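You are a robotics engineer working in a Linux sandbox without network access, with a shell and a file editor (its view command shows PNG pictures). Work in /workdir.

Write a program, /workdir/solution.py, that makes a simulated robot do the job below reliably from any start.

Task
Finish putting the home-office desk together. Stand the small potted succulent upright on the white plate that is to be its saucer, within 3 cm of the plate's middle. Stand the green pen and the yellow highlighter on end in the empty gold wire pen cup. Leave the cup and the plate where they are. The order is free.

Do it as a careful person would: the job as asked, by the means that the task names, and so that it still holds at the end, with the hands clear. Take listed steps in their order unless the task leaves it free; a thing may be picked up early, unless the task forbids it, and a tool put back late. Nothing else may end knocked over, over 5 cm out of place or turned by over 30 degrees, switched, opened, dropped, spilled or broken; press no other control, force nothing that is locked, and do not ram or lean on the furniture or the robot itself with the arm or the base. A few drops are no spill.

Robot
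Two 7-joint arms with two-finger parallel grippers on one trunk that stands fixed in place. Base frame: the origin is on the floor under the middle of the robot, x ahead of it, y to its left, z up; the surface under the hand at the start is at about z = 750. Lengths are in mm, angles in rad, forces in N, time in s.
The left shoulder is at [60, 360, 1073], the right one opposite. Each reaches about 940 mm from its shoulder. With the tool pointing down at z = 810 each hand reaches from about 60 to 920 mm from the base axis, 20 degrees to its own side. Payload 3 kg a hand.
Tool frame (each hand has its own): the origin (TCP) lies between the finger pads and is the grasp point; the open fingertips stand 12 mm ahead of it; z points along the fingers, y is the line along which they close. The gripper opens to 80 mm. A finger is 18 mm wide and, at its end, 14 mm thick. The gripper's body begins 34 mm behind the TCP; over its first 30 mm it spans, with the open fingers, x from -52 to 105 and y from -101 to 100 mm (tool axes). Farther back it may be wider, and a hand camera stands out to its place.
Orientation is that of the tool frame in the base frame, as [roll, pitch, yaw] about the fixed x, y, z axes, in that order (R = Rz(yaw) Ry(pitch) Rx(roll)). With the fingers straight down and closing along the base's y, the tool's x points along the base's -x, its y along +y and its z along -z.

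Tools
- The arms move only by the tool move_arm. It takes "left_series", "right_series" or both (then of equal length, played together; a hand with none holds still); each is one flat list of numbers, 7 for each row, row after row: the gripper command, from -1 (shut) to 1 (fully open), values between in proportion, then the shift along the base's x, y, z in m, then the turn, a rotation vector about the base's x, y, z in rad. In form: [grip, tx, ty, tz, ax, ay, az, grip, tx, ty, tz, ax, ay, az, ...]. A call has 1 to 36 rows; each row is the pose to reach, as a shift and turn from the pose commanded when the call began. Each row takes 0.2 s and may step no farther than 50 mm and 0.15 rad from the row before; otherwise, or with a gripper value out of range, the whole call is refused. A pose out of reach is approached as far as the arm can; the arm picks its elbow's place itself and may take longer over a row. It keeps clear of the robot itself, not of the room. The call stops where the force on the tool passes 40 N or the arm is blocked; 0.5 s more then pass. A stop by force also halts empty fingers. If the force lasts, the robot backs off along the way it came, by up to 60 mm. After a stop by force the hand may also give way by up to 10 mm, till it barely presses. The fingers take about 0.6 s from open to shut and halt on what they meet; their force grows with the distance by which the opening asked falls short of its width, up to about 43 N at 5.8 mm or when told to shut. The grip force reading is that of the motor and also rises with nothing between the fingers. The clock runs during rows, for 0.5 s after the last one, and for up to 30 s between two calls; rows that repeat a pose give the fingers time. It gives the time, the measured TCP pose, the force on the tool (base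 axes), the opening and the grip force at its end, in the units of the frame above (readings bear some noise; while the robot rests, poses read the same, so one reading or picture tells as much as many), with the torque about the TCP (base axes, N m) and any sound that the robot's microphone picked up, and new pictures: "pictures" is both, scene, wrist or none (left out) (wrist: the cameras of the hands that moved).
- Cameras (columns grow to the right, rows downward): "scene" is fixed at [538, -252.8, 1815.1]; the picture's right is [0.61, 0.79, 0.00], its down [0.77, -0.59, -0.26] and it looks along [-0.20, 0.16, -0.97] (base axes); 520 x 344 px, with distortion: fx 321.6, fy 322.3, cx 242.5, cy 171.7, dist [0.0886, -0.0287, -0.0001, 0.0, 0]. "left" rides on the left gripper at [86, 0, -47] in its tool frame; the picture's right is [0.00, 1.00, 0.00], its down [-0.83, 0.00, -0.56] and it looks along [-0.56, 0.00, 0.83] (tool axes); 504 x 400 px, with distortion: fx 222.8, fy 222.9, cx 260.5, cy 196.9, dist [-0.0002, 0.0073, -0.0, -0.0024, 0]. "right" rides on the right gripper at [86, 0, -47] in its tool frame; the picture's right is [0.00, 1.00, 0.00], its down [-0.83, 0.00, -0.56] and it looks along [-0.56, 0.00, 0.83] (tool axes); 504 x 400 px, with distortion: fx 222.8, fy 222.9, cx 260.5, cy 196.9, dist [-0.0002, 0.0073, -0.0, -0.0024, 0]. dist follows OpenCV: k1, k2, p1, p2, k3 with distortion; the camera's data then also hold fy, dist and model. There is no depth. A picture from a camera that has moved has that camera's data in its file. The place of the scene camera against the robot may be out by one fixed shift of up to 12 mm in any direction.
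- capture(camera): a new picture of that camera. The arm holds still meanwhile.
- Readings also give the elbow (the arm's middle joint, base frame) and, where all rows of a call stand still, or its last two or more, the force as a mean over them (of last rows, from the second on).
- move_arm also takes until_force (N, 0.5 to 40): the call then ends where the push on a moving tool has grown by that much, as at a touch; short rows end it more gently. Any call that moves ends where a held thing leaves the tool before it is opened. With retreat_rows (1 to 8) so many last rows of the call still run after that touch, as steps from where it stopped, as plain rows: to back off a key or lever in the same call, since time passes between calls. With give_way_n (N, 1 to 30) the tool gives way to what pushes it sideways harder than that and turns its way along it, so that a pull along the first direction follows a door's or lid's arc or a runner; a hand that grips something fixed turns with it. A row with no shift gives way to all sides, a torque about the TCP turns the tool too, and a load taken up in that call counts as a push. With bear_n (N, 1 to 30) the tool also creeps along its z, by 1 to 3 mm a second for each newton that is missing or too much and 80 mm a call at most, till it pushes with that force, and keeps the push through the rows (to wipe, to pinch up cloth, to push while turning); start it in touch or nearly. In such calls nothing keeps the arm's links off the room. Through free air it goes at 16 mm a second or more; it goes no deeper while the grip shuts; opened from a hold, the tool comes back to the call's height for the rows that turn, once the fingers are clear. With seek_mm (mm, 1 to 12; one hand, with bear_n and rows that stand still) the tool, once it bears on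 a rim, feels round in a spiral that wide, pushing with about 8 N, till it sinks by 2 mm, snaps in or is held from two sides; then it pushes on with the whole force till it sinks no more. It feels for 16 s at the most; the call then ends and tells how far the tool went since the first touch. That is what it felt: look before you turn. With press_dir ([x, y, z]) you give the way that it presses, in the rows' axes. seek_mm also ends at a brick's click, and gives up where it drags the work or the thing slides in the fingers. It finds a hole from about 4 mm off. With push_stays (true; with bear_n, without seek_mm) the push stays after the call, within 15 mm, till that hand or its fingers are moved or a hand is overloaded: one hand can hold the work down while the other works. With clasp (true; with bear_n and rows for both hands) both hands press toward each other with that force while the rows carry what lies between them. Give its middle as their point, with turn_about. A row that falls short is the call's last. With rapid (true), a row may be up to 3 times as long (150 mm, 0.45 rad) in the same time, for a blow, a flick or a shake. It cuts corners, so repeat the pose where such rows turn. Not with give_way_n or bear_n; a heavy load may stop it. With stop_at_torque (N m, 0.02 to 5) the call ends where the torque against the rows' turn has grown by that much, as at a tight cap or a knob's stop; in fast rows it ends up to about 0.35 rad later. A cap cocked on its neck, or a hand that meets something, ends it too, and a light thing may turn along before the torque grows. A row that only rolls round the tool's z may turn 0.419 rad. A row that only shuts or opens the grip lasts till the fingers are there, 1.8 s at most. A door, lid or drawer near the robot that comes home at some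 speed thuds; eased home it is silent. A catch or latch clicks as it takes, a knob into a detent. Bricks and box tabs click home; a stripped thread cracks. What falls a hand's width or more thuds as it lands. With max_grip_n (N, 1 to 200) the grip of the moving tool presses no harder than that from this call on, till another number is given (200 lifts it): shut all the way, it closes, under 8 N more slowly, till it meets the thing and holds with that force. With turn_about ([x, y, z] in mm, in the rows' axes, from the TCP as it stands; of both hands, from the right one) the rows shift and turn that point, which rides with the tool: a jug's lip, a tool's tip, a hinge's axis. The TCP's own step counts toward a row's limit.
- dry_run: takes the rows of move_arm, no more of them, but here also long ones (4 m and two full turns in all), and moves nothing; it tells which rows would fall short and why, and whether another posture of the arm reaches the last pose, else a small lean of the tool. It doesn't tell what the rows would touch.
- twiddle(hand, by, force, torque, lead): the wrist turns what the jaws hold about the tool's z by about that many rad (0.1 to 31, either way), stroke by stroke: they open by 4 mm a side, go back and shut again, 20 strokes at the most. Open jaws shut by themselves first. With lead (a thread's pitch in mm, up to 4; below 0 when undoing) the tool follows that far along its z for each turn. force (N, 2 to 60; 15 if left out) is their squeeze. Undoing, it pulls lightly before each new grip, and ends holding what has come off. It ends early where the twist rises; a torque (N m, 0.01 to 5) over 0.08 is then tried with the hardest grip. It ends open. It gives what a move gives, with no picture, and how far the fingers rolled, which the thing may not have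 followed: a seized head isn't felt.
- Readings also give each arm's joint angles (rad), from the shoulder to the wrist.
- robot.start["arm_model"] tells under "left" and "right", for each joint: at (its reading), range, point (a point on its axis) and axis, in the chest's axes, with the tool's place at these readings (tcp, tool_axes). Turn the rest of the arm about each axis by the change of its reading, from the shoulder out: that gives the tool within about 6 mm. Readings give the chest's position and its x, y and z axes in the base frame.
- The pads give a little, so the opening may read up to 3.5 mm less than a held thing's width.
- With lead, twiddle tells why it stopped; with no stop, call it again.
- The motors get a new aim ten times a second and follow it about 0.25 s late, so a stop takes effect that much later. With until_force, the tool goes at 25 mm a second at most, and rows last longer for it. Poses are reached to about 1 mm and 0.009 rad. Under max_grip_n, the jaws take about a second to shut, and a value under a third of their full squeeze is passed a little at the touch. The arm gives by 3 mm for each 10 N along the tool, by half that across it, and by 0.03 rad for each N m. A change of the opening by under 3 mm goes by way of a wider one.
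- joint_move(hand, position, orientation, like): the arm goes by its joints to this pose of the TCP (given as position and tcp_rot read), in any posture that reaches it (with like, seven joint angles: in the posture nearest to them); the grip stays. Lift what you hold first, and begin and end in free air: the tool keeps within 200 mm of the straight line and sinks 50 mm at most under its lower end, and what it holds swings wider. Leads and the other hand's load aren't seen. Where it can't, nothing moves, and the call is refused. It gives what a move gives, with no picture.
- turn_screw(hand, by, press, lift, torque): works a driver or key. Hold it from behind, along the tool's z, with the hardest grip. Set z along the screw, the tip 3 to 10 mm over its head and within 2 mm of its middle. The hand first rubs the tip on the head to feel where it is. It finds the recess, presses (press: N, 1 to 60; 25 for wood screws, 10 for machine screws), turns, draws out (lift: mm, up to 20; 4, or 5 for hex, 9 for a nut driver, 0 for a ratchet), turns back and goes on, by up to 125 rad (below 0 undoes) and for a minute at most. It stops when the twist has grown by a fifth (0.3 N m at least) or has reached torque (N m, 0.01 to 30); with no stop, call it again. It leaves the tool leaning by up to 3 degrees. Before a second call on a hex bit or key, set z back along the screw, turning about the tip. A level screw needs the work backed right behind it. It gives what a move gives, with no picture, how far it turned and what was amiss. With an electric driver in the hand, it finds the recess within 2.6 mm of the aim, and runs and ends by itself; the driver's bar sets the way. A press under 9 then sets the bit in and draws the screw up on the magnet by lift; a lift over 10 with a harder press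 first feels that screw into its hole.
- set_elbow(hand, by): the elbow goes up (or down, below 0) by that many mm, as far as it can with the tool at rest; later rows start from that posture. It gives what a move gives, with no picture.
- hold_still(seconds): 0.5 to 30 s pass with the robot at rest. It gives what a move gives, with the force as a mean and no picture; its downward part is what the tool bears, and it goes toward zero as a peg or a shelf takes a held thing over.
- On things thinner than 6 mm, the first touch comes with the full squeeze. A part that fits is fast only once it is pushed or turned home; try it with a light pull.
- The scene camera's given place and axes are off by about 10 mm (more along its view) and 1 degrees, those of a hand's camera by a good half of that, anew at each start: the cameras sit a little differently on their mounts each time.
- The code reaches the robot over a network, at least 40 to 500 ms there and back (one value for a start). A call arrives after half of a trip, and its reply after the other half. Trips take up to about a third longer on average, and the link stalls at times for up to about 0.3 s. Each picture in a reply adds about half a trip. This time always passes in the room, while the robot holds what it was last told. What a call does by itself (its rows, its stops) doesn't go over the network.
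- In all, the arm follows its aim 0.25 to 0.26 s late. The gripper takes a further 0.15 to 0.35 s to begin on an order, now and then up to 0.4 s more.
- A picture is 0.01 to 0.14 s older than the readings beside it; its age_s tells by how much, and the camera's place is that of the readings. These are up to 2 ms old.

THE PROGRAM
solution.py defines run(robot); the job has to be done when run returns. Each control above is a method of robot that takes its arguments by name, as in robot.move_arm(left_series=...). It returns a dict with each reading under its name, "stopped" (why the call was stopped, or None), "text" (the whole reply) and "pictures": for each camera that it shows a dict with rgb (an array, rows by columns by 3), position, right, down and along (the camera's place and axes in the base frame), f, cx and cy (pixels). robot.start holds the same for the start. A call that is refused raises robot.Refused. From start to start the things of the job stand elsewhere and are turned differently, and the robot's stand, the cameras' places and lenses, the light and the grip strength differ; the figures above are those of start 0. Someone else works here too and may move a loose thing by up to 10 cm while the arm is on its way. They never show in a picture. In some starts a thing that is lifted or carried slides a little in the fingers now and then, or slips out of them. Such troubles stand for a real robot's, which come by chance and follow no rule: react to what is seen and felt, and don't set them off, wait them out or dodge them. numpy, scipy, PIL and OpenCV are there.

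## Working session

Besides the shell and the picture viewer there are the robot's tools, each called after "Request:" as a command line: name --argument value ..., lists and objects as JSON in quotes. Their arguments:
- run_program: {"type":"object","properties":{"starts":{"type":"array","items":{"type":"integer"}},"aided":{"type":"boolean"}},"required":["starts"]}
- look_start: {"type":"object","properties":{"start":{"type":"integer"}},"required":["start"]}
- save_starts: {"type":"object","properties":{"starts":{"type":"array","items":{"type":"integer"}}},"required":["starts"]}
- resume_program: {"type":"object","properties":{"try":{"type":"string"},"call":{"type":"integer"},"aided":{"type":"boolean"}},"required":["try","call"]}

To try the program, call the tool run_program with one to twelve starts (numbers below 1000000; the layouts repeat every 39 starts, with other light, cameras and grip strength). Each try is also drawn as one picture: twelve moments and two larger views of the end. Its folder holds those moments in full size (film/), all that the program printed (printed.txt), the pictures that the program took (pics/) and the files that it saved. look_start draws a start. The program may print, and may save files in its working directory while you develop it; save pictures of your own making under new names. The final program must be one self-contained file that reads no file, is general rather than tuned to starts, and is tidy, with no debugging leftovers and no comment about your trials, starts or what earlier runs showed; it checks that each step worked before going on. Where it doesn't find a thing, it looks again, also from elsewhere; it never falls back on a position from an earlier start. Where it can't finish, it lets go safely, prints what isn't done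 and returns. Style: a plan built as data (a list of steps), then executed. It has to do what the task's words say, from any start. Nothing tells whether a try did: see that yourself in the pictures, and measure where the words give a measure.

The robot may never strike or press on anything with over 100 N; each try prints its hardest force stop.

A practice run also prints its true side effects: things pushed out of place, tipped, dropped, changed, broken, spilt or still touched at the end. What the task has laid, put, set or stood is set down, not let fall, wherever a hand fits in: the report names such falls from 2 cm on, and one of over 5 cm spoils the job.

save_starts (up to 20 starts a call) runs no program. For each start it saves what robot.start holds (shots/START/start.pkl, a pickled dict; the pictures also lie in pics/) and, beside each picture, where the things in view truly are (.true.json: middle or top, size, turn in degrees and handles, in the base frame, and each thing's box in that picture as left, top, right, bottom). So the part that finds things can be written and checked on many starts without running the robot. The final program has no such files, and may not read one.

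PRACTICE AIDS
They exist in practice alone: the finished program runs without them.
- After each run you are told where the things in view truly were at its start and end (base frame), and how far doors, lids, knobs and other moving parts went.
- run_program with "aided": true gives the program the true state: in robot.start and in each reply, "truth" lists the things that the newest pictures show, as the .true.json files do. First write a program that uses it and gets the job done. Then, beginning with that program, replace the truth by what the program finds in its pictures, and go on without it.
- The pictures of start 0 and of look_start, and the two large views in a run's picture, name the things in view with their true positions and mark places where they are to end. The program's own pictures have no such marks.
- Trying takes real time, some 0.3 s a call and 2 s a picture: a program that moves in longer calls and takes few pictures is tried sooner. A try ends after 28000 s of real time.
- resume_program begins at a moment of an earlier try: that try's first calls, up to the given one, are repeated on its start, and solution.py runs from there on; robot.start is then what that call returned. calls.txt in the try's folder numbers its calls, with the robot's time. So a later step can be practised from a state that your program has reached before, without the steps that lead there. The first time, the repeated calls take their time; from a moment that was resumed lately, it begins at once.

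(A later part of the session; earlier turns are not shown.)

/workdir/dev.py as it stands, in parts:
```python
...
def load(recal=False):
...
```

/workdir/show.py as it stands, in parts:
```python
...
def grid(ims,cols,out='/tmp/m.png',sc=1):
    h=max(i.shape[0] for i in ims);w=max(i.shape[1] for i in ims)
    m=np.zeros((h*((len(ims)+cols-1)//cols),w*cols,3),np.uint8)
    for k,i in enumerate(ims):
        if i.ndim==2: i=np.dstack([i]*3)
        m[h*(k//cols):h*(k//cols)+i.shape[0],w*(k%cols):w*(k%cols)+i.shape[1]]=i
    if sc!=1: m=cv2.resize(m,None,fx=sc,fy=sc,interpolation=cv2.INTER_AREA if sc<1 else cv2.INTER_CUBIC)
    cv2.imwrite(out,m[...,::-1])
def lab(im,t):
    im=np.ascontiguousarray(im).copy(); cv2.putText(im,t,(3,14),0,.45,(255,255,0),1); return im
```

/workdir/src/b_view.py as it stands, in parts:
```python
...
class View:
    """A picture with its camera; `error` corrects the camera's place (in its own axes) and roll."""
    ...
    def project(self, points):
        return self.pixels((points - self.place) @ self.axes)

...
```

```bash
cd /workdir; cat dev.py kin0.py lib0.py show.py; cat solution.py
```

```text
import glob,time,os
exec(''.join(open(f).read() for f in sorted(glob.glob('/workdir/src/[a-c]*.py'))))
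from show import *
np.set_printoptions(precision=1,suppress=True,linewidth=170)
def load(recal=False):
    S=[]; sh=pickle.load(open('shift.pkl','rb'))
    for f in sorted(glob.glob('runs/006*/data.pkl')):
        d=pickle.load(open(f,'rb')); s=int(f.split('start')[1][:-9]); T={}
        for c in ['scene','left','right']:
            for t in json.load(open(f'shots/{s}/pics/000_{c}.true.json'))['things']:
                if 'centre' in t and 'size' in t: T[t['name']]=t
        if recal:
            for h in ['left','right']: sh[f,h]=camera_error([(e['pic'],*e['pose'],e['width']) for e in d['log'] if e['hand']==h and e['tag'] in('survey','v2','v4')])[0]
        for e in d['log']:
            e['s']=s; e['err']=sh[f,e['hand']]; e['T']=dict(T)
            if e['tag'] in('pot','plate','pen','highlighter','cup','cup_lo'): e['T']=d['truth']
            S.append(e)
    if recal: pickle.dump(sh,open('shift.pkl','wb'))
    return S
import json
def u8(x,lo,hi): return np.clip((x-lo)/(hi-lo)*255,0,255).astype(np.uint8)
class Arm:
    def __init__(s,start,h):
        m=start['arm_model'][h]; C=np.array(start['chest axes'],float).T; o=np.array(start['chest position'],float)
        s.q0=np.array(m['at']); s.lo,s.hi=np.array(m['range']).T
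        s.pts=np.array(m['point'])@C.T+o; ax=np.array(m['axis'])@C.T; s.ax=ax/np.linalg.norm(ax,axis=1)[:,None]
        s.p=C@np.array(m['tcp'])+o; s.R=Rot.from_matrix(C@np.array(m['tool_axes']).T).as_matrix()
        s.K=np.array([np.cross(np.eye(3),a) for a in s.ax]); s.K2=s.K@s.K
    def fk(s,q):
        d=q-s.q0; M=np.eye(3)+np.sin(d)[:,None,None]*s.K+(1-np.cos(d))[:,None,None]*s.K2
        R=np.eye(3);t=np.zeros(3);P=np.empty((7,3));A=np.empty((7,3))
        for i in range(7):
            P[i]=R@s.pts[i]+t;A[i]=R@s.ax[i];R=R@M[i];t=P[i]-R@s.pts[i]
        return R@s.p+t,R@s.R,P,A
    def step(s,q,p,R,it=3):
        for _ in range(it):
            p0,R0,P,A=s.fk(q)
            J=np.vstack([np.cross(A,p0-P).T/1000,A.T]); e=np.r_[(p-p0)/1000,Rot.from_matrix(R@R0.T).as_rotvec()]
            q=np.clip(q+J.T@np.linalg.solve(J@J.T+1e-5*np.eye(6),e),s.lo,s.hi)
        return q
    def follow(s,q,p,R):
        p0,R0,_,_=s.fk(q); rv=Rot.from_matrix(R@R0.T).as_rotvec(); n=int(max(1,np.linalg.norm(p-p0)/20,np.linalg.norm(rv)/0.07))
        for i in range(1,n+1): q=s.step(q,p0+(p-p0)*i/n,Rot.from_rotvec(rv*i/n).as_matrix()@R0)
        return q
import numpy as np, pickle
from scipy.spatial.transform import Rotation as Rot
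def pose(r,h):
    return np.array(r[h+'_position'],float), Rot.from_euler('xyz',r[h+'_tcp_rot']).as_matrix()
def tool(heading, tilt):
    """camera side toward heading when tilt=0; tilt>0 swings fingers toward heading"""
    d=np.array([np.cos(heading),np.sin(heading),0]); up=np.array([0,0,1.])
    z=d*np.sin(tilt)-up*np.cos(tilt); x=d*np.cos(tilt)+up*np.sin(tilt)
    return np.column_stack([x,np.cross(z,x),z])
class B:
    def __init__(s,robot): s.robot=robot; s.r=robot.start; s.log=[]
    def rows(s,h,p,R,g,step=40,turn=0.13):
        p0,R0=pose(s.r,h); rv=Rot.from_matrix(R@R0.T).as_rotvec(); dp=np.array(p)-p0
        n=int(max(1,np.ceil(np.linalg.norm(dp)/step),np.ceil(np.linalg.norm(rv)/turn)))
        return [float(v) for i in range(1,n+1) for v in [g,*(dp*i/n/1000),*(rv*i/n)]]
    def go(s,h,p,R,g=1,step=40,turn=0.13,**k):
        s.r=s.robot.move_arm(**{h+'_series':s.rows(h,p,R,g,step,turn)},**k)
        q,Q=pose(s.r,h)
        print(h,'go',np.round(p),'err',np.round(q-p,1),round(Rot.from_matrix(Q@R.T).magnitude(),3),s.r['stopped'],np.round(s.r[h+'_joint angles'],2),s.r[h+'_ft_force'],s.r[h+'_width'])
        s.log.append(s.r)
        return s.r
    def save(s): pickle.dump(s.log,open('log.pkl','wb'))
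import pickle,sys,cv2,numpy as np
def grid(ims,cols,out='/tmp/m.png',sc=1):
    h=max(i.shape[0] for i in ims);w=max(i.shape[1] for i in ims)
    m=np.zeros((h*((len(ims)+cols-1)//cols),w*cols,3),np.uint8)
    for k,i in enumerate(ims):
        if i.ndim==2: i=np.dstack([i]*3)
        m[h*(k//cols):h*(k//cols)+i.shape[0],w*(k%cols):w*(k%cols)+i.shape[1]]=i
    if sc!=1: m=cv2.resize(m,None,fx=sc,fy=sc,interpolation=cv2.INTER_AREA if sc<1 else cv2.INTER_CUBIC)
    cv2.imwrite(out,m[...,::-1])
def lab(im,t):
    im=np.ascontiguousarray(im).copy(); cv2.putText(im,t,(3,14),0,.45,(255,255,0),1); return im
import numpy as np, pickle
from scipy.spatial.transform import Rotation as Rot
def pose(r,h):
    return np.array(r[h+'_position'],float), Rot.from_euler('xyz',r[h+'_tcp_rot']).as_matrix()
def tool(heading, tilt):
    """camera side toward heading when tilt=0; tilt>0 swings fingers toward heading"""
    d=np.array([np.cos(heading),np.sin(heading),0]); up=np.array([0,0,1.])
    z=d*np.sin(tilt)-up*np.cos(tilt); x=d*np.cos(tilt)+up*np.sin(tilt)
    return np.column_stack([x,np.cross(z,x),z])
class B:
    def __init__(s,robot): s.robot=robot; s.r=robot.start; s.log=[]
    def rows(s,h,p,R,g,step=40,turn=0.13):
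        p0,R0=pose(s.r,h); rv=Rot.from_matrix(R@R0.T).as_rotvec(); dp=np.array(p)-p0
        n=int(max(1,np.ceil(np.linalg.norm(dp)/step),np.ceil(np.linalg.norm(rv)/turn)))
        return [float(v) for i in range(1,n+1) for v in [g,*(dp*i/n/1000),*(rv*i/n)]]
    def go(s,h,p,R,g=1,step=40,turn=0.13,**k):
        s.r=s.robot.move_arm(**{h+'_series':s.rows(h,p,R,g,step,turn)},**k)
        q,Q=pose(s.r,h)
        print(h,'go',np.round(p),'err',np.round(q-p,1),round(Rot.from_matrix(Q@R.T).magnitude(),3),s.r['stopped'],np.round(s.r[h+'_joint angles'],2),s.r[h+'_ft_force'],s.r[h+'_width'])
        s.log.append(s.r)
        return s.r
    def save(s): pickle.dump(s.log,open('log.pkl','wb'))
class Arm:
    def __init__(s,start,h):
        m=start['arm_model'][h]; C=np.array(start['chest axes'],float).T; o=np.array(start['chest position'],float)
        s.q0=np.array(m['at']); s.lo,s.hi=np.array(m['range']).T
        s.pts=np.array(m['point'])@C.T+o; ax=np.array(m['axis'])@C.T; s.ax=ax/np.linalg.norm(ax,axis=1)[:,None]
        s.p=C@np.array(m['tcp'])+o; s.R=Rot.from_matrix(C@np.array(m['tool_axes']).T).as_matrix()
        s.K=np.array([np.cross(np.eye(3),a) for a in s.ax]); s.K2=s.K@s.K
    def fk(s,q):
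        d=q-s.q0; M=np.eye(3)+np.sin(d)[:,None,None]*s.K+(1-np.cos(d))[:,None,None]*s.K2
        R=np.eye(3);t=np.zeros(3);P=np.empty((7,3));A=np.empty((7,3))
        for i in range(7):
            P[i]=R@s.pts[i]+t;A[i]=R@s.ax[i];R=R@M[i];t=P[i]-R@s.pts[i]
        return R@s.p+t,R@s.R,P,A
    def step(s,q,p,R,it=3):
        for _ in range(it):
            p0,R0,P,A=s.fk(q)
            J=np.vstack([np.cross(A,p0-P).T/1000,A.T]); e=np.r_[(p-p0)/1000,Rot.from_matrix(R@R0.T).as_rotvec()]
            q=np.clip(q+J.T@np.linalg.solve(J@J.T+1e-5*np.eye(6),e),s.lo,s.hi)
        return q
    def follow(s,q,p,R):
        p0,R0,_,_=s.fk(q); rv=Rot.from_matrix(R@R0.T).as_rotvec(); n=int(max(1,np.linalg.norm(p-p0)/20,np.linalg.norm(rv)/0.07))
        for i in range(1,n+1): q=s.step(q,p0+(p-p0)*i/n,Rot.from_rotvec(rv*i/n).as_matrix()@R0)
        return q
def run(robot):
    st=dict(robot.start); log=[]
    cur={h:np.r_[st[h+'_position'],np.pi,0] for h in ['left','right']}
    T={}
    def mv(tag,g=1,pic=True,**tg):
        n=1
        for h,t in tg.items():
            d=np.array(t)-cur[h]; n=max(n,int(np.ceil(np.linalg.norm(d[:3])/35)),int(np.ceil(np.hypot(*d[3:])/0.12)))
        a={}
        for h,t in tg.items():
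            p0,R0=pose(st,h); rows=[]
            for i in list(range(1,n+1))+[n,n]:
                w=cur[h]+(np.array(t)-cur[h])*i/n
                rows+=[g,*((w[:3]-p0)/1000),*Rot.from_matrix(tool(*w[3:])@R0.T).as_rotvec()]
            a[h+'_series']=[float(v) for v in rows]; cur[h]=np.array(t,float)
        r=robot.move_arm(**a,pictures='wrist' if pic else 'none'); st.update(r)
        if r['stopped']: print(tag,r['stopped'])
        if pic:
            for t in r['truth']:
                if 'centre' in t and 'size' in t: T[t['name']]=t
            for h in tg: log.append(dict(tag=tag,hand=h,pic=r['pictures'][h],pose=pose(st,h),width=st[h+'_width'],q=st[h+'_joint angles']))
    P=np.pi
    mv('survey',left=[520,220,1080,P,.45],right=[520,-250,1080,P,.45])
    mv('half',g=0,left=[520,220,1080,P,.45],right=[520,-250,1080,P,.45])
    mv('v1',left=[500,220,1000,P+1.1,.3],right=[500,-250,1000,P+1.1,.3])
    mv('v2',left=[500,220,1000,P-1.1,.3],right=[500,-250,1000,P-1.1,.3])
    mv('v3',left=[440,220,1020,P,-.15],right=[440,-250,1020,P,-.15])
    mv('v4',left=[560,220,980,P,.75],right=[540,-250,1000,P,.75])
    mv('park',pic=False,left=[400,600,1080,P,0],right=[520,-250,1050,P,0])
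    s=T['potted succulent']['centre']; pl=T['side plate']['centre']; c=T['pen cup']['centre']
    mv('pot_hi',right=[s[0]+30,s[1],960,P,0])
    mv('pot',right=[s[0],s[1],895,P,0])
    mv('x',pic=False,right=[s[0],s[1],960,P,0])
    mv('plate',right=[pl[0],pl[1],940,P,0])
    mv('x',pic=False,right=[400,-600,1080,P,0],left=[520,300,1050,P,0])
    for n,L in [('highlighter',122),('pen',142)]:
        t=T[n]; y=np.radians(t['yaw']); az=np.arctan2(t['centre'][1]-360,t['centre'][0]-60)
        hd=min([y+k*P for k in range(-3,4)],key=lambda a:abs(a-(P+az-0.0)+np.sign(1)*0.0) if True else 0)
        g=np.array(t['centre'][:2])+(L/2-15)*np.array([np.cos(hd),np.sin(hd)])
        g[0]=max(g[0],400)
        mv('x',pic=False,left=[*g,1000,hd,0])
        mv(n,left=[*g,885,hd,-.1])
        mv('x',pic=False,left=[*g,1000,hd,0])
        mv('x',pic=False,left=[520,300,1050,P,0])
    mv('x',pic=False,left=[c[0],c[1]+15,1030,P*1.5,0.3])
    mv('cup',g=-.6,left=[c[0],c[1]+15,1010,P*1.5,1.2])
    mv('cup_lo',g=-.6,left=[c[0],c[1]+15,900,P*1.5,1.2])
    pickle.dump(dict(log=log,truth=T,start={k:v for k,v in robot.start.items() if k!='pictures'}),open('data.pkl','wb'))
```

```bash
cd /workdir; cat > t0.py <<'E'
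from dev import *
S=load()
ims=[lab(e['pic']['rgb'],f"{e['s']} {e['tag']} {e['hand']}") for e in S if e['s']==7 and e['tag'] in('survey','pot_hi','pot','plate','highlighter','pen','cup','cup_lo')]
grid(ims,3)
print(S[0]['T'].keys()); print(S[0]['T']['pen'],S[0]['T']['pen cup'])
E
python t0.py
```

```text
dict_keys(['potted succulent', 'side plate', 'pen', 'highlighter', 'pen cup', 'mug', 'mouse'])
{'name': 'pen', 'centre': [310.0, -20.0, 755.0], 'size': [142.0, 12.0, 10.0], 'yaw': 105.0, 'tilt': 0, 'foot_top_z': [750.0, 760.0]} {'name': 'pen cup', 'centre': [550.0, 210.0, 801.0], 'size': [86.0, 86.0, 103.0], 'yaw': -90.0, 'tilt': 0, 'foot_top_z': [750.0, 853.0]}
```

View /tmp/m.png

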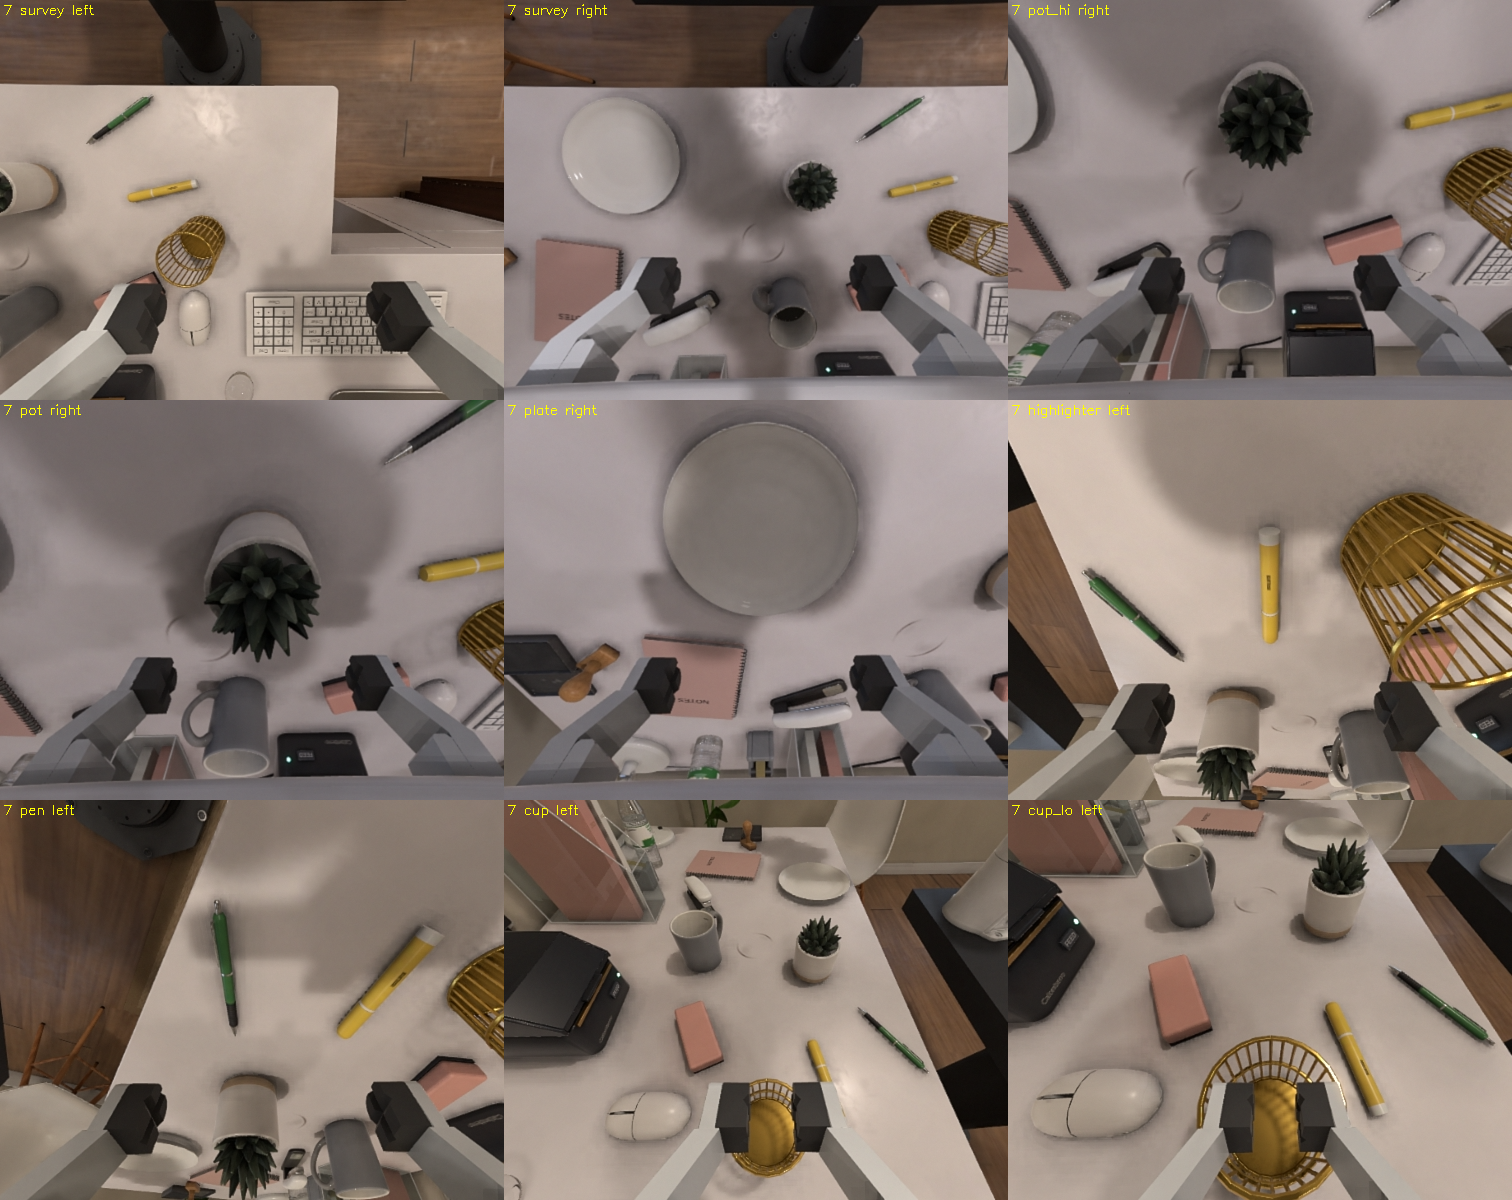

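```bash
cd /workdir; cat > t0.py <<'E'
from dev import *
S=load()
def hull(v,p,R,w):
    out=[]
    for side in (1,-1):
        pts=np.array([(x,side*(w/2+y),z) for x in (-10,10) for y,z in [(-0.5,12),(13,12),(-.5,-10),(8,-34),(34,-34),(22,-10)]])
        out.append(cv2.convexHull(v.project(pts@R.T+p).astype(np.int32)))
    pts=np.array([(32,y,-33) for y in (-100,100)]+[(32,y,-45) for y in (100,-100)])
    out.append(v.project(pts@R.T+p).astype(np.int32))
    return out
ims=[]
for e in S:
    if e['s'] in(0,13) and e['tag'] in('survey','half','cup') and e['hand']=='left':
        v=View(e['pic'],e['err']); im=e['pic']['rgb'].copy()
        cv2.polylines(im,hull(v,*e['pose'],e['width']),True,(255,0,0)); ims.append(im)
grid(ims,3)
E
python t0.py
```

```text
(no output)
```

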